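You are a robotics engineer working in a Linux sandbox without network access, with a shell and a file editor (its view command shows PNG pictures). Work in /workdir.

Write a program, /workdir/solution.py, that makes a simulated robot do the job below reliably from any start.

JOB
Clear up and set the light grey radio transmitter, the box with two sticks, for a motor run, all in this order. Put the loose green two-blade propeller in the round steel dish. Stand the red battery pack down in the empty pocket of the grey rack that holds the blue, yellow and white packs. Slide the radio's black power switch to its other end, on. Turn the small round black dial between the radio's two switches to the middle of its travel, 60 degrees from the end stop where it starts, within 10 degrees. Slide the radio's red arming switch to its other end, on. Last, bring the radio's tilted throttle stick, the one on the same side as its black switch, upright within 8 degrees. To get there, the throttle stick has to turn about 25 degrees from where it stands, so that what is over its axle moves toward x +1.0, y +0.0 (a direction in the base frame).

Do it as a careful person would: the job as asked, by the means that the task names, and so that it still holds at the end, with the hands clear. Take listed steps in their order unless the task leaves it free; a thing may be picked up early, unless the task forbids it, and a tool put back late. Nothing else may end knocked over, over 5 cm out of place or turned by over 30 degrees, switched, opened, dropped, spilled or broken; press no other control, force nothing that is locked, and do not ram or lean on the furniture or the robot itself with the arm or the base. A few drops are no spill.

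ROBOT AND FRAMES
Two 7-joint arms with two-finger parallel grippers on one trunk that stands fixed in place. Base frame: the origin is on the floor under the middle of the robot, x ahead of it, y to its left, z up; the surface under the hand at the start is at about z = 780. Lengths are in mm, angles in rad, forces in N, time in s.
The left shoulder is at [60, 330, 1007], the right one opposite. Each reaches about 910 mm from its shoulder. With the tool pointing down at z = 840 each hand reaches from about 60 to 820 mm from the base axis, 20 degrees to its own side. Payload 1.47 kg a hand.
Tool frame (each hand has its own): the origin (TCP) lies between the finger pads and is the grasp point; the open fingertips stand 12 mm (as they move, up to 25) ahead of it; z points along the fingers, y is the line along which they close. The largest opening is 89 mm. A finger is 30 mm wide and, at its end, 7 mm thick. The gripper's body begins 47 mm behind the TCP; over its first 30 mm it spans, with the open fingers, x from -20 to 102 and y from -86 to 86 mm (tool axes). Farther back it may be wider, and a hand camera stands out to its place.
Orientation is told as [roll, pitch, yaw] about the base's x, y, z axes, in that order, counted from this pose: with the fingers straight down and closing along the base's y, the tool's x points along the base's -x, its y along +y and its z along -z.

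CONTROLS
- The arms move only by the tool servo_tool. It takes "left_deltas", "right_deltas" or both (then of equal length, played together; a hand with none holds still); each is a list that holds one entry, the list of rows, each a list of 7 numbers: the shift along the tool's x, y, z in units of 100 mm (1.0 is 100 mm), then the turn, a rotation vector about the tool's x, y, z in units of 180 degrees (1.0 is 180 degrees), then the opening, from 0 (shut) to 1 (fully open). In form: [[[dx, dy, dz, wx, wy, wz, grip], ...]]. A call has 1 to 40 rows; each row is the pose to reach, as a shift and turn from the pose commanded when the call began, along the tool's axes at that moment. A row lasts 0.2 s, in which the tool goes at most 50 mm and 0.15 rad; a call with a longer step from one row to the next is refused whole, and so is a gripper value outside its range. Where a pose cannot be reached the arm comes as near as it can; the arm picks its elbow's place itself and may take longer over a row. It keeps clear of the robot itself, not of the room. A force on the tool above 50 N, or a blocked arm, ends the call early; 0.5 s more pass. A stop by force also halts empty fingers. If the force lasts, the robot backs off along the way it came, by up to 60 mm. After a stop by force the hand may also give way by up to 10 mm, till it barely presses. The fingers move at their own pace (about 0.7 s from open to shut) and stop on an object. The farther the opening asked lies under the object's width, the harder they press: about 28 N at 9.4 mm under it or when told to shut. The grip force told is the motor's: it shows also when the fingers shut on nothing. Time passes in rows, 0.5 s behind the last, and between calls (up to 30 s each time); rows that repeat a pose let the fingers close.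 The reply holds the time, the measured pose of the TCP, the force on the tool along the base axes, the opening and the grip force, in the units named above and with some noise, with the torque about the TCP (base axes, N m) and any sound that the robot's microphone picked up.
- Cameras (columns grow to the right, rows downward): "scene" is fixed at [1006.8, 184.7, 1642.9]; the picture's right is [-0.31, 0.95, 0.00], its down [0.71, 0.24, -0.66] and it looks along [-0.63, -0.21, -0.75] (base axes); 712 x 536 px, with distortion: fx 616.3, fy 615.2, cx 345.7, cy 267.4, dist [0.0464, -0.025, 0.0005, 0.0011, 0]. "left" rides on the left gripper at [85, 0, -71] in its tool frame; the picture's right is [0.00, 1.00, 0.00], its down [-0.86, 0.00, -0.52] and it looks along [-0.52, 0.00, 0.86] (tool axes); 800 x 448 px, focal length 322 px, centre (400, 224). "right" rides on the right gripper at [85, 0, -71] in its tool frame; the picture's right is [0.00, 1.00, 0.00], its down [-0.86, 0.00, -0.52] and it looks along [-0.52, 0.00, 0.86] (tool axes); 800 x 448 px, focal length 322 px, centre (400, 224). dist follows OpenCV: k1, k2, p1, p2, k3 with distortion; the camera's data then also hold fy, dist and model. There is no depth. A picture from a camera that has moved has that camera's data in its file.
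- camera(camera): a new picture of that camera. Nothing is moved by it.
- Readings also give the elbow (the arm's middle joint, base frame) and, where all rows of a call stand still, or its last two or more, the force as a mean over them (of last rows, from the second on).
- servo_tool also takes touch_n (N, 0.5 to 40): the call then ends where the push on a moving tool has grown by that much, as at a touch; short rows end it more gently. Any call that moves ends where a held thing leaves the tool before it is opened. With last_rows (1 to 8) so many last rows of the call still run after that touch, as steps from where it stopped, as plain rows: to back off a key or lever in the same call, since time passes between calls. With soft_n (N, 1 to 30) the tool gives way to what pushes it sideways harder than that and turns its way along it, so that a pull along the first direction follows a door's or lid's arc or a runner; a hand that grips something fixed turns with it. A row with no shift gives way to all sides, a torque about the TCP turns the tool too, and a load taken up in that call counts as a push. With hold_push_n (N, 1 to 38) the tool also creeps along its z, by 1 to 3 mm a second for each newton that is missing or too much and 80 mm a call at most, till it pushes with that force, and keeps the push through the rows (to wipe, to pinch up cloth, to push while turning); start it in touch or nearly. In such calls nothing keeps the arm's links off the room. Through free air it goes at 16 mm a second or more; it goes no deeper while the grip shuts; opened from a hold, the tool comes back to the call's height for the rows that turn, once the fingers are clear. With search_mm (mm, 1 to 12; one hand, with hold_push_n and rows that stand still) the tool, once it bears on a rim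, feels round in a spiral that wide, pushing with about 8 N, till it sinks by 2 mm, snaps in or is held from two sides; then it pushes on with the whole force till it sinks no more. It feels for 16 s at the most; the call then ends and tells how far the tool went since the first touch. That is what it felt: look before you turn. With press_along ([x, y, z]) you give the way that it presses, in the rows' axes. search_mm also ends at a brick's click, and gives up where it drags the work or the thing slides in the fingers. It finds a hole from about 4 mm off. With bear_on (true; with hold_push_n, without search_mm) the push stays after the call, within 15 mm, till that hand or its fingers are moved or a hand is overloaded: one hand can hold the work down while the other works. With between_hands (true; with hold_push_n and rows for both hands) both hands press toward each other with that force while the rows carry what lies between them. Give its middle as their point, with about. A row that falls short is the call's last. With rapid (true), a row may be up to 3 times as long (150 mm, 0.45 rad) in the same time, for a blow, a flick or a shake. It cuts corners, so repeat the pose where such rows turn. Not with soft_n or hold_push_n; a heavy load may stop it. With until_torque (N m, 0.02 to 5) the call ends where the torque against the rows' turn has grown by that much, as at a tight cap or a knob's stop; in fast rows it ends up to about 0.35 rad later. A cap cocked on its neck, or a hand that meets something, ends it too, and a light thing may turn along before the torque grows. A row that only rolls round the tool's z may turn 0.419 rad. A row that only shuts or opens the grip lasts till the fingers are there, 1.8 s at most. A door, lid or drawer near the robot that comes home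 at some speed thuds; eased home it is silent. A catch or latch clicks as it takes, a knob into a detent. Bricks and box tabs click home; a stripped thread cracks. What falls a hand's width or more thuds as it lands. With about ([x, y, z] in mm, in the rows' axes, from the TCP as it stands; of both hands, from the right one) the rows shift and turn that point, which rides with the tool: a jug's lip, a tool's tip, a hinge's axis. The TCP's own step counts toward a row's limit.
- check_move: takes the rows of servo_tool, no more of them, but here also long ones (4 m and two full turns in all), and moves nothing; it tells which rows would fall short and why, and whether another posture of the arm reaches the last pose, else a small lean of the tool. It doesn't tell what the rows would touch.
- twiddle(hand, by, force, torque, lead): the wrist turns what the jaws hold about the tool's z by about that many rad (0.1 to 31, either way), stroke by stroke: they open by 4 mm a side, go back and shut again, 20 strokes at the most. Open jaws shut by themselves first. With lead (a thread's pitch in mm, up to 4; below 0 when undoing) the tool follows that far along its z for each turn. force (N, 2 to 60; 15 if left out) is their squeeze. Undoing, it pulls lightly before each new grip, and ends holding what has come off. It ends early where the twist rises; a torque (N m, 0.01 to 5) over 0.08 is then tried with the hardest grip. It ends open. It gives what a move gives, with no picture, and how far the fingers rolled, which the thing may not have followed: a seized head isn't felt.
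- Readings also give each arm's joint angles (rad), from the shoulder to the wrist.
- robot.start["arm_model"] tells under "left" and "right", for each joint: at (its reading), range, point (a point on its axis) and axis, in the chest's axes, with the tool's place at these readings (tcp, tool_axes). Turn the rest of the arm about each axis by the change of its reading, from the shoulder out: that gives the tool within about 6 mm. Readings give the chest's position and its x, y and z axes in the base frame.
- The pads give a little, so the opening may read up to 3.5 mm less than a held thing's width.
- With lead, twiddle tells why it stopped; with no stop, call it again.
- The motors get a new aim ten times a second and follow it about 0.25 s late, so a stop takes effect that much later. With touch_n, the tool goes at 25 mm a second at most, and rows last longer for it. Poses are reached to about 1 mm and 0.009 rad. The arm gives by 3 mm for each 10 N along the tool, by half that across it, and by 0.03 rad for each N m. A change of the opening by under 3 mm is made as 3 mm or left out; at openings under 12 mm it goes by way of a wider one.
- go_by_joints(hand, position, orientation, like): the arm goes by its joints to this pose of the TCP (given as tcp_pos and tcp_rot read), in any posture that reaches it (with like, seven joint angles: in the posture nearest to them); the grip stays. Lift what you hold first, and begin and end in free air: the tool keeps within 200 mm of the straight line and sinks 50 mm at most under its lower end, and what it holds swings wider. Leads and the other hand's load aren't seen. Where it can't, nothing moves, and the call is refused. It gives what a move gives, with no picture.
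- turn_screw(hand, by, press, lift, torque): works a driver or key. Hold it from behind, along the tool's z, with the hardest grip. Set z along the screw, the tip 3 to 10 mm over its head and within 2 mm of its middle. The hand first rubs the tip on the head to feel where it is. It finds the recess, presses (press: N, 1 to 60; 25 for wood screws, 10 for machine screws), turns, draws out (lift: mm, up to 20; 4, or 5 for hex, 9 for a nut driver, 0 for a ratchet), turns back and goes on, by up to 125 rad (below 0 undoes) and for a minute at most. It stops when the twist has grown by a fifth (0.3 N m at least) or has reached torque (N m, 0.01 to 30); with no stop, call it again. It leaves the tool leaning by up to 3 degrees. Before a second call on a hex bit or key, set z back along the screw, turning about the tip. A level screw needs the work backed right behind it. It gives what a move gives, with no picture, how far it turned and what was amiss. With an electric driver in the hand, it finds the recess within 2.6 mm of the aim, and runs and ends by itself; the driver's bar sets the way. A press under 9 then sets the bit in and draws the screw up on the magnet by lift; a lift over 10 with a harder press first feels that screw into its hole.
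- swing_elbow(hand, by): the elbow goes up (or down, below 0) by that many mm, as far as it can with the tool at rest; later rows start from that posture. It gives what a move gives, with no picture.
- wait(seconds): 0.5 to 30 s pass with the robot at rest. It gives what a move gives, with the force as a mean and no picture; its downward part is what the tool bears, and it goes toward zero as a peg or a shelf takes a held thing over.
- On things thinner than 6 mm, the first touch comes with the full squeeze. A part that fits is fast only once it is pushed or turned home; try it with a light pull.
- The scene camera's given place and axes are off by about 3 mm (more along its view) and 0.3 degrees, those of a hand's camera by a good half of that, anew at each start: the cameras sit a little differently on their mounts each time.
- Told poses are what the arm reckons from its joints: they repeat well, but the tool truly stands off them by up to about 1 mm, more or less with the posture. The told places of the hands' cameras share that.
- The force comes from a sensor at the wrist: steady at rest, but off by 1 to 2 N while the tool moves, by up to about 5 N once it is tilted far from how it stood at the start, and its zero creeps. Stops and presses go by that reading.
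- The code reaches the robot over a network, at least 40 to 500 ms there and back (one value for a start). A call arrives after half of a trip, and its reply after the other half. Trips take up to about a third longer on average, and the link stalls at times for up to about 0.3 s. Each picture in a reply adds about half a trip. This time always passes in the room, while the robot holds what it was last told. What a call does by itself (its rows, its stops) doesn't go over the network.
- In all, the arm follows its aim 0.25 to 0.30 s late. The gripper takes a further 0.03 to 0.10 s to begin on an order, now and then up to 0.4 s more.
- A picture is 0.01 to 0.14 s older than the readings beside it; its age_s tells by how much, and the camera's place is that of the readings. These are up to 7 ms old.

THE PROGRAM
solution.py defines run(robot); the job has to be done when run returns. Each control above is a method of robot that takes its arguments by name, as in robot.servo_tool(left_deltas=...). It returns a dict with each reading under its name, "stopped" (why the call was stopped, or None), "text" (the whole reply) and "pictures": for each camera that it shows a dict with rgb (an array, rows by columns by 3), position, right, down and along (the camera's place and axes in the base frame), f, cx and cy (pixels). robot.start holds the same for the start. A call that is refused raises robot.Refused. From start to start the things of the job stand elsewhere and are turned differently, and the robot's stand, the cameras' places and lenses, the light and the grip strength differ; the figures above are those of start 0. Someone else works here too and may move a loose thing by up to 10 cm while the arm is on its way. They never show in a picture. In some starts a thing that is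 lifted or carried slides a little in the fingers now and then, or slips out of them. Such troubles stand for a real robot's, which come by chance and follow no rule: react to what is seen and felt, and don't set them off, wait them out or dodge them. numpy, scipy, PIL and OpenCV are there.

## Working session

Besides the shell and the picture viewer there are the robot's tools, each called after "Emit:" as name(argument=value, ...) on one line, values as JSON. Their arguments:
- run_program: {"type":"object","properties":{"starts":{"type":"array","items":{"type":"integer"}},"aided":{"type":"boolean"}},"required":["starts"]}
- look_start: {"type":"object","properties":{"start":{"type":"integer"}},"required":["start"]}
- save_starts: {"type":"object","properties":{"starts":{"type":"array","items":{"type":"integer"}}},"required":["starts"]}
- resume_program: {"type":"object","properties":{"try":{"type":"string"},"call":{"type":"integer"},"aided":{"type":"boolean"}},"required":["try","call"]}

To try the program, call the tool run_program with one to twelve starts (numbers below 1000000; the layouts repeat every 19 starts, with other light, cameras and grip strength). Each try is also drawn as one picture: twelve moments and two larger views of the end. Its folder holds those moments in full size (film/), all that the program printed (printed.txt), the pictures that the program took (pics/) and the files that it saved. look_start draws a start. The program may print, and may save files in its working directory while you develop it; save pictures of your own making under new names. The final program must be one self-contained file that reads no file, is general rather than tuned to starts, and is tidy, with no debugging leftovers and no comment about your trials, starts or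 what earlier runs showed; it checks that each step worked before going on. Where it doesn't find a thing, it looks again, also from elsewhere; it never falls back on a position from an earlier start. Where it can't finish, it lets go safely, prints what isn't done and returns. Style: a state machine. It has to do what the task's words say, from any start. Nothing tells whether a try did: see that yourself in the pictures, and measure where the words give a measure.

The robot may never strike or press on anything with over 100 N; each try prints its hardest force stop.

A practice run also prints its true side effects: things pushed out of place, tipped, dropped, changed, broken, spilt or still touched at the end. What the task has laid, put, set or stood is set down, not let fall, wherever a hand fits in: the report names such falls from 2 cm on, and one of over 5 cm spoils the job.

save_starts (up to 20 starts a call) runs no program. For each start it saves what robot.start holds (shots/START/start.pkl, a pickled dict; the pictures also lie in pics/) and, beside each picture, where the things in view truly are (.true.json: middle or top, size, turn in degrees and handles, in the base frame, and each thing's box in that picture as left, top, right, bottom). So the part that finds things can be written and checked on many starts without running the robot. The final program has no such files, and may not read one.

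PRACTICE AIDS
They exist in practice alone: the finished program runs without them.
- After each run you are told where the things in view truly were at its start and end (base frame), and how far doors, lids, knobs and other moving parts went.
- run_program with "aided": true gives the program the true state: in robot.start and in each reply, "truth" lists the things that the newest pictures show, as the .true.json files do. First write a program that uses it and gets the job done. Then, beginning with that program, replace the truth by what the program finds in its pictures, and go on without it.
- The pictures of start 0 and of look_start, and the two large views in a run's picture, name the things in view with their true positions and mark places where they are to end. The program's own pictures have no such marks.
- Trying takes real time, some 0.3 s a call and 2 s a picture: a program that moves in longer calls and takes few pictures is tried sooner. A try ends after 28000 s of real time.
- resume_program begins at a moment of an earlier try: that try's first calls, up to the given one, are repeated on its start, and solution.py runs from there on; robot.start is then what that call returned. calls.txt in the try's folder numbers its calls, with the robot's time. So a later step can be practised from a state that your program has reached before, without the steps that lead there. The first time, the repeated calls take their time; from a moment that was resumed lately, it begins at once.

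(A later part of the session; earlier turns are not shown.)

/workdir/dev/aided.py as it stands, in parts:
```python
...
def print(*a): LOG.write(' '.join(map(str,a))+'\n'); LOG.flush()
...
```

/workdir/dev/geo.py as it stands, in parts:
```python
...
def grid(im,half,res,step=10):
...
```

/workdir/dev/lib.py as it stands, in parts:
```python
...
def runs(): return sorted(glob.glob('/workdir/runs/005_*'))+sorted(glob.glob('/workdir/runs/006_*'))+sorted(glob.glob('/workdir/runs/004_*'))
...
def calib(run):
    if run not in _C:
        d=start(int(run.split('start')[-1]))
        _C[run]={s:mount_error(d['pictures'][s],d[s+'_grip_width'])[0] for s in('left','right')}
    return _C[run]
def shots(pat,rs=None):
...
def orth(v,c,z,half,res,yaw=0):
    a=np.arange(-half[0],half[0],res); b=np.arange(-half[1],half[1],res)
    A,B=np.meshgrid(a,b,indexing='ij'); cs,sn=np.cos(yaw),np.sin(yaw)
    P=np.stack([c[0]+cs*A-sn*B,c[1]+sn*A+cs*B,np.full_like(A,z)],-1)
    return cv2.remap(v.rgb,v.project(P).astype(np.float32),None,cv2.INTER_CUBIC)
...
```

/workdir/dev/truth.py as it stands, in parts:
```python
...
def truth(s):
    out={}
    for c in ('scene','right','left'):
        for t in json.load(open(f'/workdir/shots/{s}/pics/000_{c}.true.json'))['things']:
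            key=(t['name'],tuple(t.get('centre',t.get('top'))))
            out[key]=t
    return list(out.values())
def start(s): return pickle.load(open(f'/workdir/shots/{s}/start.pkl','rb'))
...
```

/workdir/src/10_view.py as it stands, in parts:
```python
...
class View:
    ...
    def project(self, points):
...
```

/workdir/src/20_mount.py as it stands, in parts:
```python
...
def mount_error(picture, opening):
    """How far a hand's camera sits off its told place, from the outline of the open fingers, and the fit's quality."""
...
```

```bash
cd /workdir; cat dev/lib.py dev/truth.py dev/sheet.py dev/geo.py; cat dev/aided.py
```

```text
import glob,sys,pickle,re
sys.path.insert(0,'/workdir/dev')
from truth import truth,start
for f in sorted(glob.glob('/workdir/src/*.py')): exec(compile(open(f).read(),f,'exec'))
def runs(): return sorted(glob.glob('/workdir/runs/005_*'))+sorted(glob.glob('/workdir/runs/006_*'))+sorted(glob.glob('/workdir/runs/004_*'))
_C={}
def calib(run):
    if run not in _C:
        d=start(int(run.split('start')[-1]))
        _C[run]={s:mount_error(d['pictures'][s],d[s+'_grip_width'])[0] for s in('left','right')}
    return _C[run]
def shots(pat,rs=None):
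    for run in rs or runs():
        for f in sorted(glob.glob(run+'/[0-9]*.pkl')):
            if re.fullmatch(r'\d+_('+pat+r')\.pkl',f.split('/')[-1]):
                d=pickle.load(open(f,'rb')); s=d['side']; p=d['pictures'][s]
                v=View(p,calib(run)[s]); v.rgb=p['rgb']; v.name=f.split('runs/')[1]; v.d=d; v.side=s; v.pic=p
                v.tcp=np.array(d['reading'][s+'_tcp_pos']); v.R=Rotation.from_euler('xyz',d['reading'][s+'_tcp_rot']).as_matrix()@np.diag([-1.,1,-1]); v.width=d['reading'][s+'_grip_width']
                v.T=lambda n,d=d:[t for t in d['truth'] if t['name']==n]
                yield v
def orth(v,c,z,half,res,yaw=0):
    a=np.arange(-half[0],half[0],res); b=np.arange(-half[1],half[1],res)
    A,B=np.meshgrid(a,b,indexing='ij'); cs,sn=np.cos(yaw),np.sin(yaw)
    P=np.stack([c[0]+cs*A-sn*B,c[1]+sn*A+cs*B,np.full_like(A,z)],-1)
    return cv2.remap(v.rgb,v.project(P).astype(np.float32),None,cv2.INTER_CUBIC)
from geo import grid
def tri(views,pix):
    A=0;b=0
    for v,p in zip(views,pix):
        d=unit(np.r_[(np.array(p)-v.centre)/v.focus,1]@v.axes); M=np.eye(3)-np.outer(d,d); A=A+M; b=b+M@v.position
    return np.linalg.solve(A,b)
import json,pickle,sys
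def truth(s):
    out={}
    for c in ('scene','right','left'):
        for t in json.load(open(f'/workdir/shots/{s}/pics/000_{c}.true.json'))['things']:
            key=(t['name'],tuple(t.get('centre',t.get('top'))))
            out[key]=t
    return list(out.values())
def start(s): return pickle.load(open(f'/workdir/shots/{s}/start.pkl','rb'))
if __name__=='__main__':
  for s in range(19):
    d=start(s)
    print('==',s,d['left_tcp_pos'],d['right_tcp_pos'],d['left_tcp_rot'],d['chest position'],d['pictures']['scene']['position'],d['pictures']['scene']['along'],d['pictures']['scene']['f'], d['pictures']['scene']['rgb'].shape, d['pictures']['left']['f'])
    for t in truth(s):
        if t['name'] in('yaw gimbal','pitch gimbal'):continue
        print('  ',t['name'],t.get('centre',t.get('top')),t.get('size',''),t.get('yaw',''),t.get('axis',''),t.get('now',''),t.get('foot_top_z',''))
import sys,cv2,numpy as np,pickle
out=sys.argv[1]; n=int(sys.argv[2]); ims=[]
for f in sys.argv[3:]:
    if f.endswith('.pkl'): im=list(pickle.load(open(f,'rb'))['pictures'].values())[0]['rgb'][...,::-1].copy()
    else: im=cv2.imread(f)
    if ims and im.shape!=ims[0].shape: im=cv2.resize(im,ims[0].shape[1::-1])
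    cv2.putText(im,'/'.join(f.split('/')[-3:]).replace('/pics',''),(5,18),0,0.55,(0,255,255),1); ims.append(im)
while len(ims)%n: ims.append(np.zeros_like(ims[0]))
cv2.imwrite(out,np.vstack([np.hstack(ims[i:i+n]) for i in range(0,len(ims),n)]),[1,93])
import numpy as np, cv2, pickle
def load(f):
    r=pickle.load(open(f,'rb')); return list(r['pictures'].values())[0]
def project(pic,P):
    P=np.asarray(P,float)-pic['position']
    z=P@pic['along']; x=P@pic['right']/z; y=P@pic['down']/z
    if 'dist' in pic:
        k1,k2,p1,p2,k3=pic['dist']; r=x*x+y*y; g=1+k1*r+k2*r*r+k3*r**3
        x,y=x*g+2*p1*x*y+p2*(r+2*x*x),y*g+p1*(r+2*y*y)+2*p2*x*y
    return np.stack([pic['cx']+pic['f']*x,pic['cy']+pic.get('fy',pic['f'])*y],-1)-0.5
def ortho(pic,c,z,half,res,yaw=0):
    a=np.arange(-half[0],half[0],res); b=np.arange(-half[1],half[1],res)
    A,B=np.meshgrid(a,b,indexing='ij'); cs,sn=np.cos(yaw),np.sin(yaw)
    P=np.stack([c[0]+cs*A-sn*B,c[1]+sn*A+cs*B,np.full_like(A,z)],-1)
    uv=project(pic,P).astype(np.float32)
    return cv2.remap(pic['rgb'],uv[...,0],uv[...,1],cv2.INTER_CUBIC)
def grid(im,half,res,step=10):
    im=np.ascontiguousarray(im[...,::-1])
    for ax in (0,1):
        for v in range(-int(half[ax])//step*step,int(half[ax])+1,step):
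            k=int(round((v+half[ax])/res))
            if k<0: continue
            o=im.copy()
            if ax==0: cv2.line(o,(0,k),(im.shape[1],k),(0,255,255),1); cv2.putText(im,str(v),(0,k),0,0.4,(0,255,255),1)
            else: cv2.line(o,(k,0),(k,im.shape[0]),(0,255,255),1); cv2.putText(im,str(v),(k,10),0,0.4,(0,255,255),1)
            im=cv2.addWeighted(im,0.75,o,0.25,0)
    return im
import numpy as np, pickle, json, time
from scipy.spatial.transform import Rotation as Rot
LOG=open('log.txt','w')
def print(*a): LOG.write(' '.join(map(str,a))+'\n'); LOG.flush()
R0=np.diag([-1.,1.,-1.]); TAU=2*np.pi
def axes(yaw,lean=0.): return Rot.from_euler('xyz',[0,-lean,yaw]).as_matrix()@R0
class Hand:
    def __init__(s,robot,side):
        s.robot=robot; s.side=side; s.r=robot.start; s.opening=89.
        s.sh=np.array(robot.start['arm_model'][side]['point'][0])+robot.start['chest position']
        s.sync()
    def sync(s):
        s.p=np.array(s.r[s.side+'_tcp_pos']); rpy=s.r[s.side+'_tcp_rot']
        s.R=Rot.from_euler('xyz',rpy).as_matrix()@R0; s.lean=-rpy[1]; s.est=(s.p,s.R)
        s.yaw=s.unwrap(s.p,rpy[2]) if not hasattr(s,'yaw') else s.yaw+(rpy[2]-s.yaw+np.pi)%TAU-np.pi
    @property
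    def at(s): return np.array(s.r[s.side+'_tcp_pos'])
    def az(s,p): return np.arctan2(p[1]-s.sh[1],p[0]-s.sh[0])
    def unwrap(s,p,yaw): return s.az(p)+(yaw-s.az(p))%TAU
    def phi(s,p,yaw): return (yaw-s.az(p))%TAU
    def slack(s,p,yaw,lean):
        z=axes(yaw,lean)[:,2]; d=p-247*z-s.sh; a=d@z; r=np.linalg.norm(d-a*z)
        return 649-np.hypot(a,r-76)
    def cost(s,p,yaw,lean):
        f=s.phi(p,yaw)
        return max(0,30-s.slack(p,yaw,lean))+100*max(0,0.45-min(f,TAU-f))+20*abs(lean)+100*max(0,lean-.2)+abs(s.unwrap(p,yaw)-s.yaw)
    def go(s,p=None,yaw=None,lean=None,opening=None,step=40,hold=1,tag='',**kw):
        p=s.p if p is None else np.array(p,float); yaw=s.yaw if yaw is None else s.unwrap(p,yaw); lean=s.lean if lean is None else lean
        if opening is not None: s.opening=opening
        n=max(1,int(np.ceil(max(np.linalg.norm(p-s.p)/step,np.hypot(yaw-s.yaw,lean-s.lean)/.13))))
        path=[(s.p+(p-s.p)*k/n,s.yaw+(yaw-s.yaw)*k/n,s.lean+(lean-s.lean)*k/n) for k in range(1,n+1)]
        path+=[path[-1]]*hold
        for i in range(0,len(path),40):
            part=path[i:i+40]
            rows=[[float(x) for x in [*(s.est[1].T@(q-s.est[0])/100),*(Rot.from_matrix(s.est[1].T@axes(y,l)).as_rotvec()/np.pi),min(1,s.opening/89)]] for q,y,l in part]
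            s.r=s.robot.servo_tool(**{s.side+'_deltas':[rows]},**kw)
            q,y,l=part[-1]; err=s.at-q
            extra=[x for x in s.r['text'].split('\n') if not x.startswith(('left_','right_','chest','time_s')) and 'joints allow' not in x]
            print(tag,s.side,np.round(q,1),round(np.degrees(y)),round(np.degrees(l)),'err',np.round(err,1),'F',s.r[s.side+'_force'],'w',s.r[s.side+'_grip_width'],s.r[s.side+'_grasp_force'],'t',s.r['time_s'],extra)
            if s.r['stopped'] or np.linalg.norm(err)>6:
                if s.r['stopped'] and 'as much as' in s.r['stopped'] and np.linalg.norm(q-s.p)>1:
                    u=(q-s.p)/np.linalg.norm(q-s.p); s.p=s.p+u*((s.at-s.p)@u); s.est=(s.p,s.est[1])
                else:
                    s.yaw=y; s.sync(); print('   joints',s.r[s.side+'_joint angles'])
                return False
            s.p,s.yaw,s.lean,s.R=q,y,l,axes(y,l)
            s.est=(s.p+0.5*err, s.R@Rot.from_rotvec(0.3*Rot.from_matrix(s.R.T@Rot.from_euler('xyz',s.r[s.side+'_tcp_rot']).as_matrix()@R0).as_rotvec()).as_matrix())
        return True
    def look(s,name):
        global N
        r=s.robot.camera(camera=s.side); N+=1
        d=dict(r); d['reading']={k:v for k,v in s.r.items() if k not in('truth','pictures')}; d['side']=s.side
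        pickle.dump(d,open(f'{N:02d}_{name}.pkl','wb')); note(r); return r
N=0; T={}
def note(r):
    for t in r['truth']:
        n=t['name']
        if n in('hex bolt','wire offcut','propeller nut'): continue
        if n=='flight pack':
            if t['centre'][2]<819 or t['tilt']>3 or t['centre'][2]>825: n='red'
            else: continue
        c=t.get('centre',t.get('top'))
        if n in T and np.linalg.norm(np.subtract(c,T[n].get('centre',T[n].get('top'))))>3: print('  MOVED',n,T[n].get('centre',T[n].get('top')),T[n].get('yaw'),'->',c,t.get('yaw'),t.get('tilt'))
        T[n]=t
def pos(n): return np.array(T[n].get('centre',T[n].get('top')))
def yawof(n): return np.radians(T[n]['yaw'])
def xy(p,z): return np.array([p[0],p[1],z])
def run(robot):
    pickle.dump(dict(robot.start),open('00_start.pkl','wb'))
    note(robot.start)
    L=Hand(robot,'left'); R=Hand(robot,'right')
    L.go([330,330,1100],0.6); P='two-blade test propeller'
    for attempt in range(3):
        for k in range(3):
            p=pos(P); y=min((yawof(P),yawof(P)+np.pi),key=lambda y:R.cost(xy(p,830),y,0))
            if k==0 and attempt==0: R.go(xy(p,1050),y,0,89); R.look('prop_far')
            R.go(xy(p,890),y,0,40,tag='prop hover'); R.look('prop')
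            if np.linalg.norm(pos(P)-p)<3: break
        R.go(xy(p,825)); R.look('prop_low')
        R.go(xy(p,807),step=4,touch_n=5); R.go(opening=0,hold=3,tag='grip')
        R.go(xy(p,880),step=20); R.look('prop_held')
        if R.r['right_grip_width']<4: R.go(opening=40); continue
        d=pos('dish'); y=min(R.yaw+np.arange(-3,4)*0.4,key=lambda y:R.cost(xy(d,900),y,0))
        R.go(xy(d,900),y,step=25); R.look('dish'); d=pos('dish')
        R.go(xy(d,850),step=25); R.look('dish_low'); d=pos('dish')
        if R.r['right_grip_width']<4: R.go(xy(d,950),opening=89); R.look('lost'); continue
        R.go(xy(d,830)); R.go(xy(d,810),step=2,touch_n=3,tag='dish touch'); R.go(opening=30,hold=2); R.go(xy(d,900)); R.go(opening=89); R.look('dish_done')
        break
    R.go(xy(R.p,1100)); R.go([330,-330,1100],-0.6)
    for attempt in range(3):
        for k in range(3):
            p=pos('red'); q=pos('first rack pocket'); ry=yawof('first rack pocket'); py=yawof('red')
            c=[(L.cost(xy(p,860),py+a,l)+L.cost(xy(q,900),ry+b,l),py+a,ry+b,l) for a in(0,np.pi) for b in(0,np.pi) for l in(0,.15,-.15,.3,-.3)]
            _,y,y2,l=min(c); z=axes(y,l)[:,2]; g=xy(p,838)
            if k==0 and attempt==0: L.go(xy(p,1050),y,0,89); L.look('pack_far')
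            L.go(g-z*80,y,l,89,tag='pack hover'); L.look('pack')
            if np.linalg.norm(pos('red')-p)<3: break
        if T['red']['tilt']>5: print('LYING',T['red']); L.look('lying'); L.go(xy(p,1000),y,0,89); L.look('lying'); L.go(xy(p,900),y+1.2,0,89); L.look('lying'); L.go(xy(p,1000)); break
        L.go(g,step=5,touch_n=6,opening=70); L.look('pack_low')
        if np.linalg.norm(pos('red')-p)>3: L.go(g-z*80); continue
        L.go(opening=0,hold=4,tag='grip'); L.look('pack_gripped')
        L.go(xy(g,935),step=20); L.look('pack_held')
        if L.r['left_grip_width']<20: L.go(opening=89); L.look('lost'); continue
        h=np.array([np.cos(y2),np.sin(y2),0])
        L.go(xy(q-h*35,935),y2,step=25); L.look('rack'); q=pos('first rack pocket'); y2+=(yawof('first rack pocket')-y2+np.pi/2)%np.pi-np.pi/2
        if L.r['left_grip_width']<20: L.go(opening=89); L.look('lost'); continue
        L.go(xy(q,935),y2,step=25); L.go(xy(q,880),step=20); L.look('rack_low')
        L.go(xy(q,835),step=3,touch_n=5,tag='insert'); L.look('inserted'); L.go(opening=60,hold=2); L.go(L.p-L.R[:,2]*90); L.go(opening=89); L.look('pack_done')
        break
    d=pos('model dial'); H=L if d[1]>-20 else R
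    if H is R: L.go(xy(L.p,1100)); L.go([330,330,1100],0.6,0)
    else: L.go(xy(L.p,1000))
    H.go(xy(d-[60,0,0],960),0,0,89); H.look('radio_far')
    def slide(name):
        p=pos(name); l=min((0,.1,.2),key=lambda l:H.cost(xy(p,900),0,l)); z=axes(0,l)[:,2]
        def tcp(dy,h): return xy(p+[0,dy,0],h+15*np.sin(l))-25*z
        H.go(tcp(17,875),0,l,0,hold=3); H.look('sw_hover'); p=pos(name)
        H.go(tcp(17,840)); H.go(tcp(17,820),step=2,touch_n=3,tag='face touch'); print('  face at',(H.at+25*z)[2]-15*np.sin(l))
        H.go(tcp(17,826.5)); H.go(tcp(1.5,826.5),step=2,tag='slide'); H.go(tcp(6,826.5)); H.go(tcp(6,875)); H.look('sw_done'); print(T[name]['now'])
    slide('radio power switch')
    p=pos('model dial')
    _,y,l=min((H.cost(xy(p,900),y,l)+H.cost(xy(p,900),y-np.pi/3,l),y,l) for y in np.arange(12)*np.pi/6 for l in(0,.1,-.1,.2,-.2))
    def tcp(y,h): return xy(p,h+10*abs(np.sin(l)))-25*axes(y,l)[:,2]
    H.go(tcp(y,875),y,l,34); H.look('dial_hover'); H.go(tcp(y,827),step=5,touch_n=5); H.go(opening=13,hold=3,tag='grip')
    H.go(tcp(y-np.pi/6,827),y-np.pi/6,hold=0);H.go(tcp(y-np.pi/3,827),y-np.pi/3,tag='turn'); H.go(opening=34,hold=2); H.go(tcp(y-np.pi/3,875)); H.look('dial_done'); print(T['model dial']['now'])
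    slide('arming switch')
    p=np.array(T['throttle stick']['pivot'])
    H.go(xy(p-[50,0,0],905),0,0); H.look('thr_hover'); H.go(xy(p-[50,0,0],873),step=5,touch_n=4)
    H.go(xy(p-[20.5,0,0],873),step=2,tag='push'); H.go(xy(p-[30,0,0],873)); H.go(xy(p-[30,0,0],920)); H.look('thr_done'); print(T['throttle stick']['now'])
    H.go(xy(d-[60,0,0],940),0,0,89); H.look('radio_done')
```

View /workdir/start0/pics/000_scene.png

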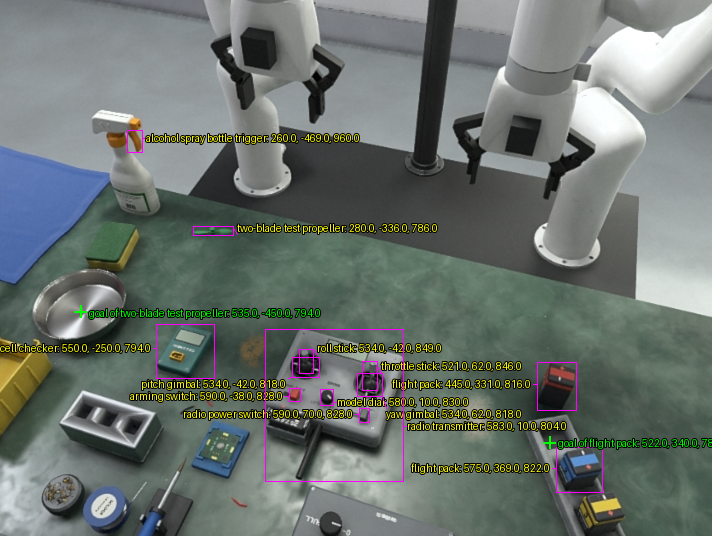

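```bash
cd /workdir/dev; sed -i "s/if re.fullmatch(r'\\\\d+_('+pat+r')\\\\.pkl',f.split('\/')\[-1\]):/if '00_start' not in f and re.fullmatch(r'\\\\d+_('+pat+r')\\\\.pkl',f.split('\/')[-1]):/" lib.py; grep -n fullmatch lib.py; ls ../runs/005_start2; python sheet.py a.jpg 3 ../runs/005_start2/{01,02,03,04,05,06,08,09,12,13,14,17}_*.pkl; python - <<'E'
from truth import *
for t in truth(2): print(t)
E
```

```text
15:            if '00_start' not in f and re.fullmatch(r'\d+_('+pat+r')\.pkl',f.split('/')[-1]):
00_start.pkl
01_prop_far.pkl
02_prop.pkl
03_prop_low.pkl
04_prop_held.pkl
05_dish.pkl
06_dish_low.pkl
07_dish_done.pkl
08_pack_far.pkl
09_pack.pkl
10_pack_low.pkl
11_pack_gripped.pkl
12_pack_held.pkl
13_rack.pkl
14_rack_low.pkl
15_inserted.pkl
16_pack_done.pkl
17_radio_far.pkl
18_sw_hover.pkl
19_sw_done.pkl
20_dial_hover.pkl
21_dial_done.pkl
22_sw_hover.pkl
23_sw_done.pkl
24_thr_hover.pkl
25_thr_done.pkl
26_radio_done.pkl
calls.txt
film
film.png
log.txt
pics
printed.txt
solution.py
{'name': 'two-blade test propeller', 'centre': [311.0, -177.0, 786.0], 'size': [76.0, 11.0, 12.0], 'yaw': -3.0, 'tilt': 0, 'foot_top_z': [780.0, 792.0], 'box': [106, 20, 133, 96]}
{'name': 'dish', 'top': [585.0, -550.0, 794.0], 'size': [94.0, 94.0], 'yaw': -90.0}
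{'name': 'flight pack', 'centre': [388.0, 56.0, 816.0], 'size': [33.0, 38.0, 72.0], 'yaw': -176.0, 'tilt': 0, 'foot_top_z': [780.0, 852.0], 'box': [303, 115, 351, 161]}
{'name': 'first rack pocket', 'top': [539.0, 365.0, 786.0], 'size': [37.0, 42.0], 'yaw': -14.0}
{'name': 'radio power switch', 'centre': [640.0, -30.0, 828.0], 'handles': [[640.0, -30.0, 829.0]], 'moves': 'slides', 'axis': [0.0, -1.0, 0.0], 'now': 0.0, 'shut_open': [0.0, 12.0], 'box': [285, 296, 296, 308]}
{'name': 'model dial', 'centre': [630.0, -90.0, 830.0], 'handles': [[630.0, -90.0, 832.0]], 'moves': 'turns', 'axis': [0.0, 0.0, -1.0], 'pivot': [630.0, -90.0, 822.0], 'now': -60.0, 'shut_open': [-60.0, 60.0]}
{'name': 'arming switch', 'centre': [640.0, -138.0, 828.0], 'handles': [[640.0, -138.0, 829.0]], 'moves': 'slides', 'axis': [0.0, -1.0, 0.0], 'now': 0.0, 'shut_open': [0.0, 12.0], 'box': [214, 296, 225, 308]}
{'name': 'throttle stick', 'centre': [571.0, -38.0, 846.0], 'handles': [[570.0, -38.0, 849.0]], 'moves': 'turns', 'axis': [0.0, 1.0, 0.0], 'pivot': [584.0, -38.0, 818.0], 'now': -25.0, 'shut_open': [-25.0, 25.0], 'box': [265, 265, 288, 281]}
{'name': 'roll stick', 'centre': [584.0, -142.0, 849.0], 'handles': [[584.0, -142.0, 852.0]], 'moves': 'turns', 'axis': [1.0, 0.0, 0.0], 'pivot': [584.0, -142.0, 818.0], 'now': 0.0, 'shut_open': [-25.0, 25.0], 'box': [190, 264, 217, 292]}
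{'name': 'pitch gimbal', 'centre': [584.0, -142.0, 818.0], 'moves': 'turns', 'axis': [0.0, 1.0, 0.0], 'pivot': [584.0, -142.0, 818.0], 'now': -0.0, 'shut_open': [-25.0, 25.0], 'box': [194, 260, 222, 279]}
{'name': 'alcohol spray bottle trigger', 'centre': [310.0, -569.0, 960.0], 'handles': [[310.0, -563.0, 955.0]], 'moves': 'turns', 'axis': [-1.0, 0.0, 0.0], 'pivot': [310.0, -574.0, 983.0], 'now': -0.0, 'shut_open': [0.0, 20.0]}
{'name': 'yaw gimbal', 'centre': [584.0, -38.0, 818.0], 'moves': 'turns', 'axis': [1.0, 0.0, 0.0], 'pivot': [584.0, -38.0, 818.0], 'now': 0.0, 'shut_open': [-25.0, 25.0], 'box': [267, 260, 293, 281]}
{'name': 'radio transmitter', 'centre': [633.0, -90.0, 804.0], 'size': [178.0, 234.0, 48.0], 'yaw': -90.0, 'tilt': 0, 'foot_top_z': [780.0, 828.0], 'box': [170, 218, 317, 321]}
{'name': 'flight pack', 'centre': [597.0, 350.0, 822.0], 'size': [33.0, 38.0, 72.0], 'yaw': -14.0, 'tilt': 0, 'foot_top_z': [786.0, 858.0], 'box': [524, 261, 570, 296]}
{'name': 'cell checker', 'centre': [600.0, -350.0, 794.0], 'size': [60.0, 85.0, 28.0], 'yaw': -90.0, 'tilt': 0, 'foot_top_z': [780.0, 808.0], 'box': [52, 241, 123, 289]}
```

View /workdir/dev/a.jpg

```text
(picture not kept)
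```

```bash
cd /workdir/dev; cat > m1.py <<'E'
from lib import *
import collections
# repeatability of mount error across open-finger pictures
for run in runs()[:6]:
    out=collections.defaultdict(list)
    for v in shots('.*',[run]):
        if v.width>85: out[v.side].append(np.r_[mount_error(v.pic,v.width)[0]])
    for s in out: print(run[-8:],s,np.round(calib(run)[s],2),'later',np.round(np.mean(out[s],0),2),np.round(np.std(out[s],0),2),len(out[s]))
ims=[]
for pat,z in (('radio_far',822),('radio_done',822)):
    acc=[]
    for v in shots(pat):
        c=v.T('model dial')[0]['centre']; acc.append(orth(v,[c[0]-40,c[1]],z,(90,100),.2).astype(float))
    ims.append(grid(np.mean(acc,0).astype(np.uint8),(90,100),.2))
cv2.imwrite('a.jpg',np.hstack(ims))
E
python m1.py
```

```text
5_start1 right [ 0.69 -0.9   0.33] later [ 0.69 -0.92  0.34] [0.01 0.03 0.09] 4
5_start1 left [1.76 0.62 2.45] later [1.74 0.6  2.45] [0.02 0.02 0.01] 3
_start10 right [ 0.1   0.03 -0.2 ] later [ 0.08  0.01 -0.3 ] [0.   0.02 0.13] 4
_start10 left [-1.31 -1.65  2.93] later [-1.34 -1.68  2.9 ] [0.02 0.05 0.01] 3
_start11 right [ 0.89  1.17 -2.44] later [ 0.87  1.17 -2.5 ] [0.01 0.01 0.01] 4
_start11 left [-0.75 -0.66 -1.23] later [-0.74 -0.68 -1.3 ] [0.   0.01 0.04] 3
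5_start2 right [-0.82 -1.83  1.89] later [-0.84 -1.83  1.82] [0.01 0.01 0.04] 4
5_start2 left [-0.02 -0.03  2.87] later [-0.01 -0.04  2.87] [0.01 0.03 0.02] 3
5_start3 right [ 0.9  -1.19 -4.12] later [ 0.86 -1.16 -4.06] [0.01 0.03 0.12] 2
5_start3 left [ 0.89  0.92 -2.7 ] later [ 0.88  1.01 -2.75] [0.01 0.02 0.02] 4
5_start4 right [-0.16  0.09  0.07] later [-0.14  0.12  0.01] [0.01 0.04 0.08] 4
5_start4 left [ 1.19  1.63 -1.24] later [ 1.19  1.7  -1.15] [0.01 0.   0.02] 3
```

View /workdir/dev/a.jpg

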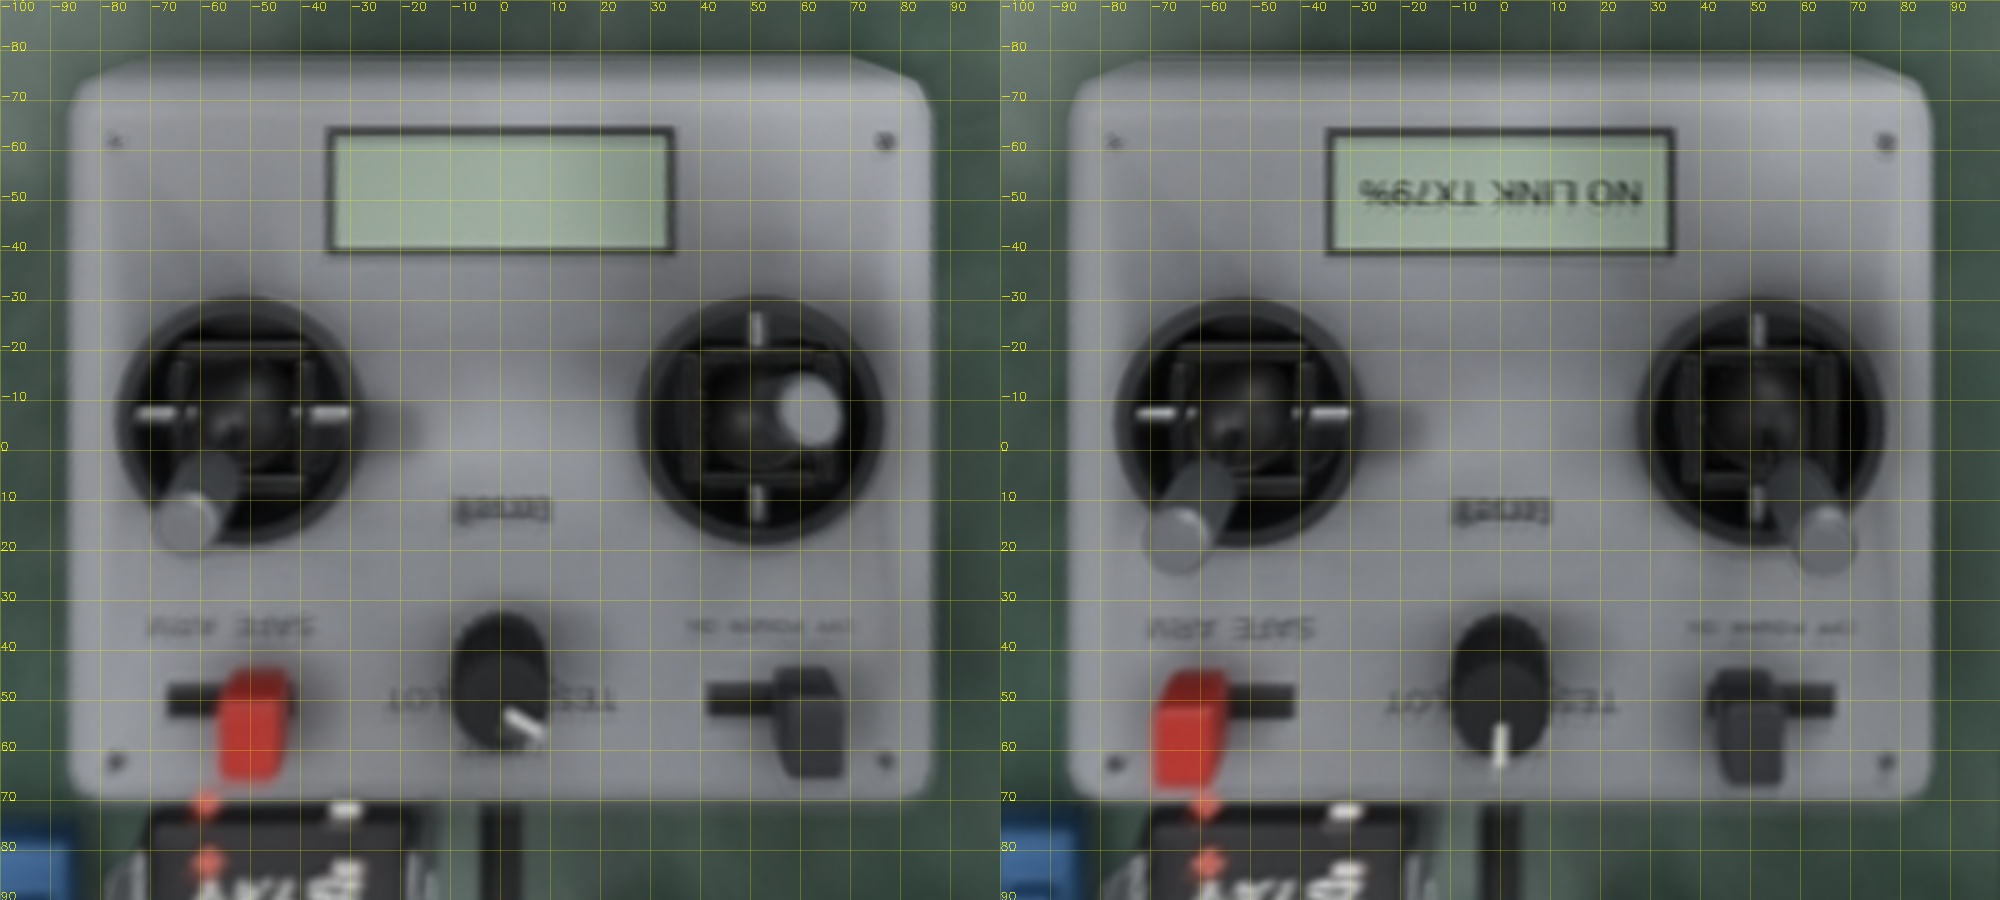

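```bash
cd /workdir/dev; cat > m2.py <<'E'
from lib import *
ims=[]
for s in range(19):
    im=start(s)['pictures']['scene']['rgb'][...,::-1]; im=cv2.resize(im,(440,330),interpolation=cv2.INTER_AREA); cv2.putText(im,str(s),(5,20),0,.7,(0,255,255),2); ims.append(im)
    T=truth(s); g=lambda n:[t for t in T if t['name']==n]
    b=g('alcohol spray bottle trigger'); p=g('two-blade test propeller'); d=g('dish'); k=[t for t in g('flight pack') if t['centre'][2]<819]; r=g('first rack pocket'); m=g('model dial')
    f=lambda a:(np.array(a[0].get('centre',a[0].get('top')))[:2].astype(int).tolist(),a[0].get('yaw')) if a else None
    print(s,'bottle',b and b[0]['pivot'],'prop',f(p),'dish',f(d),'pack',f(k),'rack',f(r),'dial',f(m))
ims.append(ims[0]*0)
cv2.imwrite('a.jpg',np.vstack([np.hstack(ims[i:i+5]) for i in range(0,20,5)]),[1,92])
E
python m2.py
```

```text
0 bottle [260.0, -474.0, 983.0] prop ([280, -336], -67.0) dish ([535, -450], -90.0) pack ([445, 331], 179.0) rack ([522, 340], 29.0) dial ([580, 10], None)
1 bottle [] prop ([371, -449], 35.0) dish ([535, -550], -90.0) pack ([356, 162], 10.0) rack ([642, 174], 158.0) dial ([580, -90], None)
2 bottle [310.0, -574.0, 983.0] prop ([311, -177], -3.0) dish ([585, -550], -90.0) pack ([388, 56], -176.0) rack ([539, 365], -14.0) dial ([630, -90], None)
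3 bottle [360.0, -474.0, 983.0] prop ([477, -219], 49.0) dish ([635, -450], -90.0) pack ([529, 269], 81.0) rack ([514, 509], -40.0) dial ([680, 10], None)
4 bottle [360.0, -574.0, 983.0] prop ([479, -461], 35.0) dish ([632, -471], -178.0) pack ([495, 22], -109.0) rack ([657, 175], 117.0) dial ([680, -90], None)
5 bottle [260.0, -524.0, 983.0] prop ([235, -286], 116.0) dish ([526, -530], 89.0) pack ([399, 74], 171.0) rack ([448, 249], 66.0) dial ([580, -40], None)
6 bottle [310.0, -474.0, 983.0] prop ([385, -350], 11.0) dish ([585, -450], -90.0) pack ([311, 450], 100.0) rack ([625, 467], -67.0) dial ([630, 10], None)
7 bottle [310.0, -524.0, 983.0] prop ([307, -237], 148.0) dish ([585, -500], -90.0) pack ([366, 351], 48.0) rack ([506, 210], 35.0) dial ([630, -40], None)
8 bottle [310.0, -524.0, 983.0] prop ([367, -312], 162.0) dish ([592, -446], -86.0) pack ([480, 340], 51.0) rack ([471, 231], -7.0) dial ([630, -40], None)
9 bottle [310.0, -524.0, 983.0] prop ([382, -352], 82.0) dish ([585, -500], -90.0) pack ([292, 166], 15.0) rack ([655, 445], -65.0) dial ([630, -40], None)
10 bottle [260.0, -574.0, 983.0] prop ([374, -96], -32.0) dish ([535, -550], -90.0) pack ([395, 67], 30.0) rack ([506, 280], -78.0) dial ([580, -90], None)
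11 bottle [310.0, -524.0, 983.0] prop ([395, -326], -58.0) dish ([578, -529], -92.0) pack ([280, 121], 155.0) rack ([584, 156], 86.0) dial ([630, -40], None)
12 bottle [360.0, -524.0, 983.0] prop ([514, -323], 91.0) dish ([635, -500], -90.0) pack ([377, 405], 148.0) rack ([796, 314], 160.0) dial ([680, -40], None)
13 bottle [310.0, -524.0, 983.0] prop ([314, -353], -65.0) dish ([585, -500], -90.0) pack ([371, 333], 68.0) rack ([603, 206], 86.0) dial ([630, -40], None)
14 bottle [310.0, -574.0, 983.0] prop ([316, -464], -133.0) dish ([585, -550], -90.0) pack ([414, 352], 4.0) rack ([534, 259], -27.0) dial ([630, -90], None)
15 bottle [310.0, -524.0, 983.0] prop ([347, -430], 135.0) dish ([585, -500], -90.0) pack ([399, 40], 53.0) rack ([527, 358], -27.0) dial ([630, -40], None)
16 bottle [360.0, -524.0, 983.0] prop ([426, -247], 140.0) dish ([635, -500], -90.0) pack ([478, 219], 29.0) rack ([620, 303], -94.0) dial ([680, -40], None)
17 bottle [] prop ([367, -367], -44.0) dish ([535, -500], -90.0) pack ([393, 464], 167.0) rack ([432, 288], -15.0) dial ([580, -40], None)
18 bottle [] prop ([458, -263], 150.0) dish ([573, -468], 90.0) pack ([461, 37], 72.0) rack ([647, 308], -78.0) dial ([630, -90], None)
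```

View /workdir/dev/a.jpg

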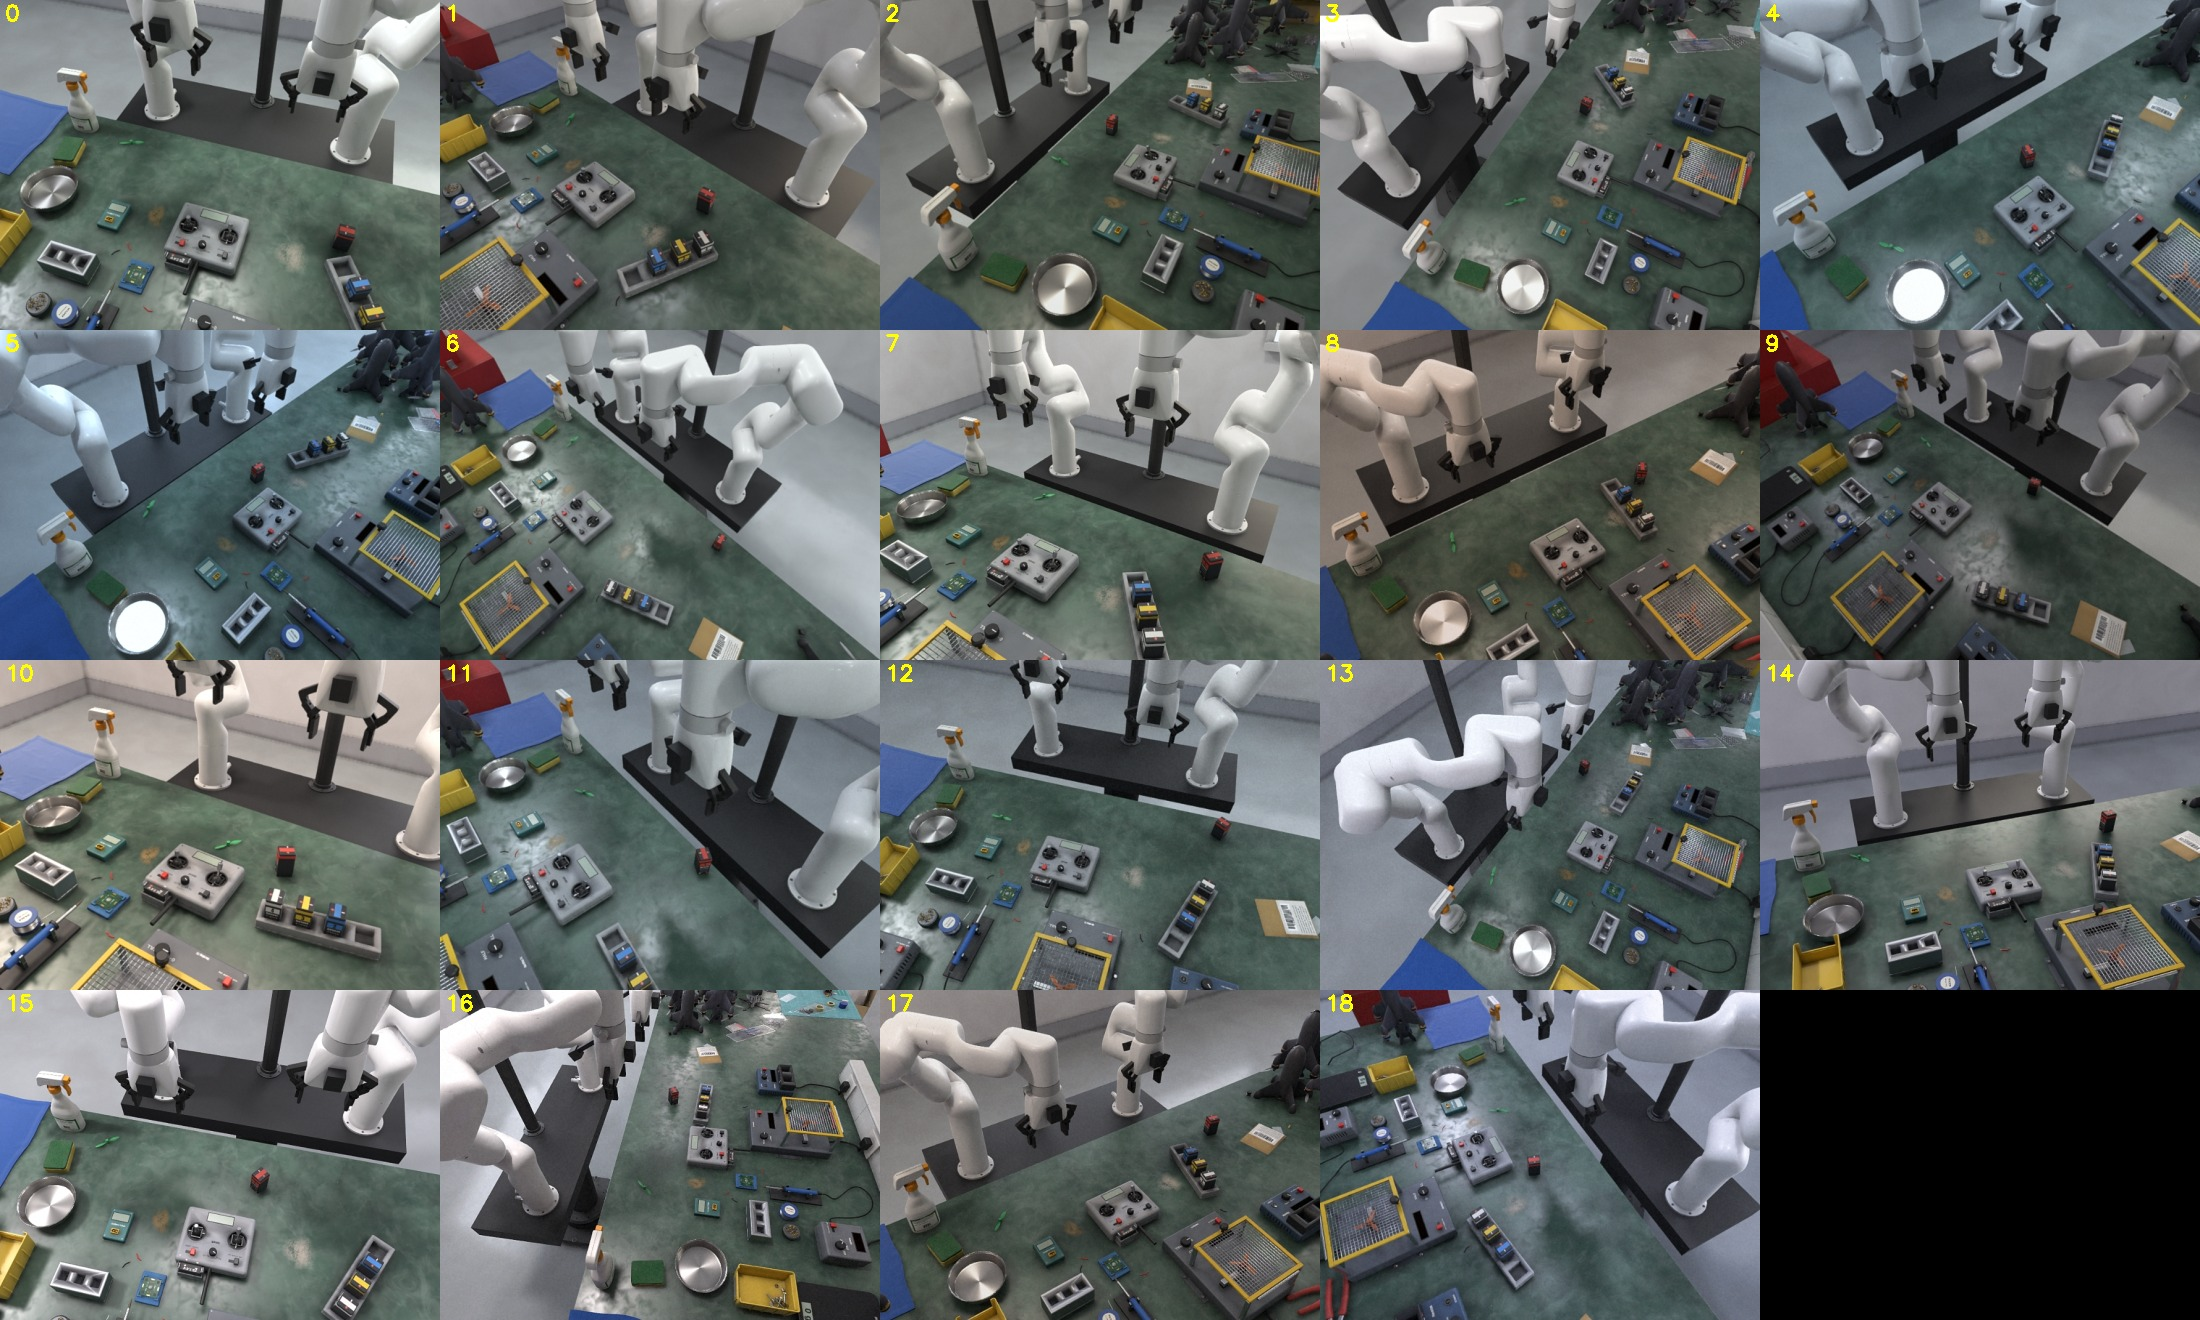

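```bash
cd /workdir/dev; cat > m3.py <<'E'
from lib import *
def plane(v,o,u,w,half,res):
    a=np.arange(-half[0],half[0],res); b=np.arange(-half[1],half[1],res)
    A,B=np.meshgrid(a,b,indexing='ij'); P=np.array(o)+A[...,None]*np.array(u)+B[...,None]*np.array(w)
    return cv2.remap(v.rgb,v.project(P).astype(np.float32),None,cv2.INTER_CUBIC)
def red(v): return [t for t in v.T('flight pack') if t['centre'][2]<819]
H=(50,50);res=.2
def avg(l): return grid(np.mean(l,0).astype(np.uint8),H,res)
ims=[]
L=[];M=[]
for v in shots('pack'):
    t=red(v)
    if not t or t[0]['tilt']>3: continue
    t=t[0]; y=np.radians(t['yaw']); h=np.array([np.cos(y),np.sin(y),0])
    if h@(v.position-t['centre'])>0: h=-h;y+=np.pi
    L.append(orth(v,t['centre'],852,H,res,y)); M.append(plane(v,np.array(t['centre'])-16.5*h,-UP,-np.cross(UP,h),H,res))
ims+=[avg(L),avg(M)]
L=[]
for v in shots('prop|prop_low'):
    t=v.T('two-blade test propeller')[0]; y=np.radians(t['yaw']); h=np.array([np.cos(y),np.sin(y),0])
    if h@(v.position-t['centre'])>0: y+=np.pi
    L.append(orth(v,t['centre'],786,H,res,y))
ims+=[avg(L)]
# pack's labelled side
best=[]
for v in shots('prop_far|pack_far|prop|radio_far|prop_held'):
    for t in red(v):
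        if t['tilt']>3: continue
        y=np.radians(t['yaw']); n=np.array([-np.sin(y),np.cos(y),0]); d=v.position-t['centre']
        if n@d<0:n=-n
        px=v.project(t['centre'])
        if 30<px[0]<770 and 30<px[1]<280: best.append((n@d/np.linalg.norm(d)**2,plane(v,np.array(t['centre'])+19*n,-UP,np.cross(UP,n),H,res)))
best.sort(key=lambda a:-a[0]); ims.append(avg([b[1] for b in best[:2]]))
row1=np.hstack(ims)
H=(100,100);res=.4; ims=[]
for z in (794,815):
    L=[]
    for v in shots('dish_done'):
        t=v.T('dish')[0]; h=-v.R[:,0]; L.append(orth(v,t['top'],z,H,res,np.arctan2(h[1],h[0])))
    ims.append(avg(L))
best=[]
for v in shots('pack_far|pack|pack_held|prop_far'):
    for t in v.T('first rack pocket'):
        y=np.radians(t['yaw']); c=np.array(t['top'])+40*np.array([np.cos(y),np.sin(y),0]); px=v.project(t['top'])
        if 60<px[0]<740 and 60<px[1]<270: best.append((np.linalg.norm((v.position-t['top'])[:2]),orth(v,c,808,H,res,y),v.name))
best.sort(key=lambda a:a[0]); print([(round(b[0]),b[2]) for b in best]); ims+=[avg([best[0][1]]),avg([best[1][1]])]
cv2.imwrite('a.jpg',np.vstack([row1,np.hstack(ims)]))
E
python m3.py
```

```text
[(208, '004_start5/12_pack_held.pkl'), (208, '004_start5/08_pack_far.pkl'), (209, '004_start5/09_pack.pkl'), (211, '005_start7/11_pack_far.pkl'), (211, '005_start7/12_pack.pkl'), (212, '005_start7/15_pack_held.pkl'), (317, '005_start6/08_pack_far.pkl'), (393, '005_start2/08_pack_far.pkl')]
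```

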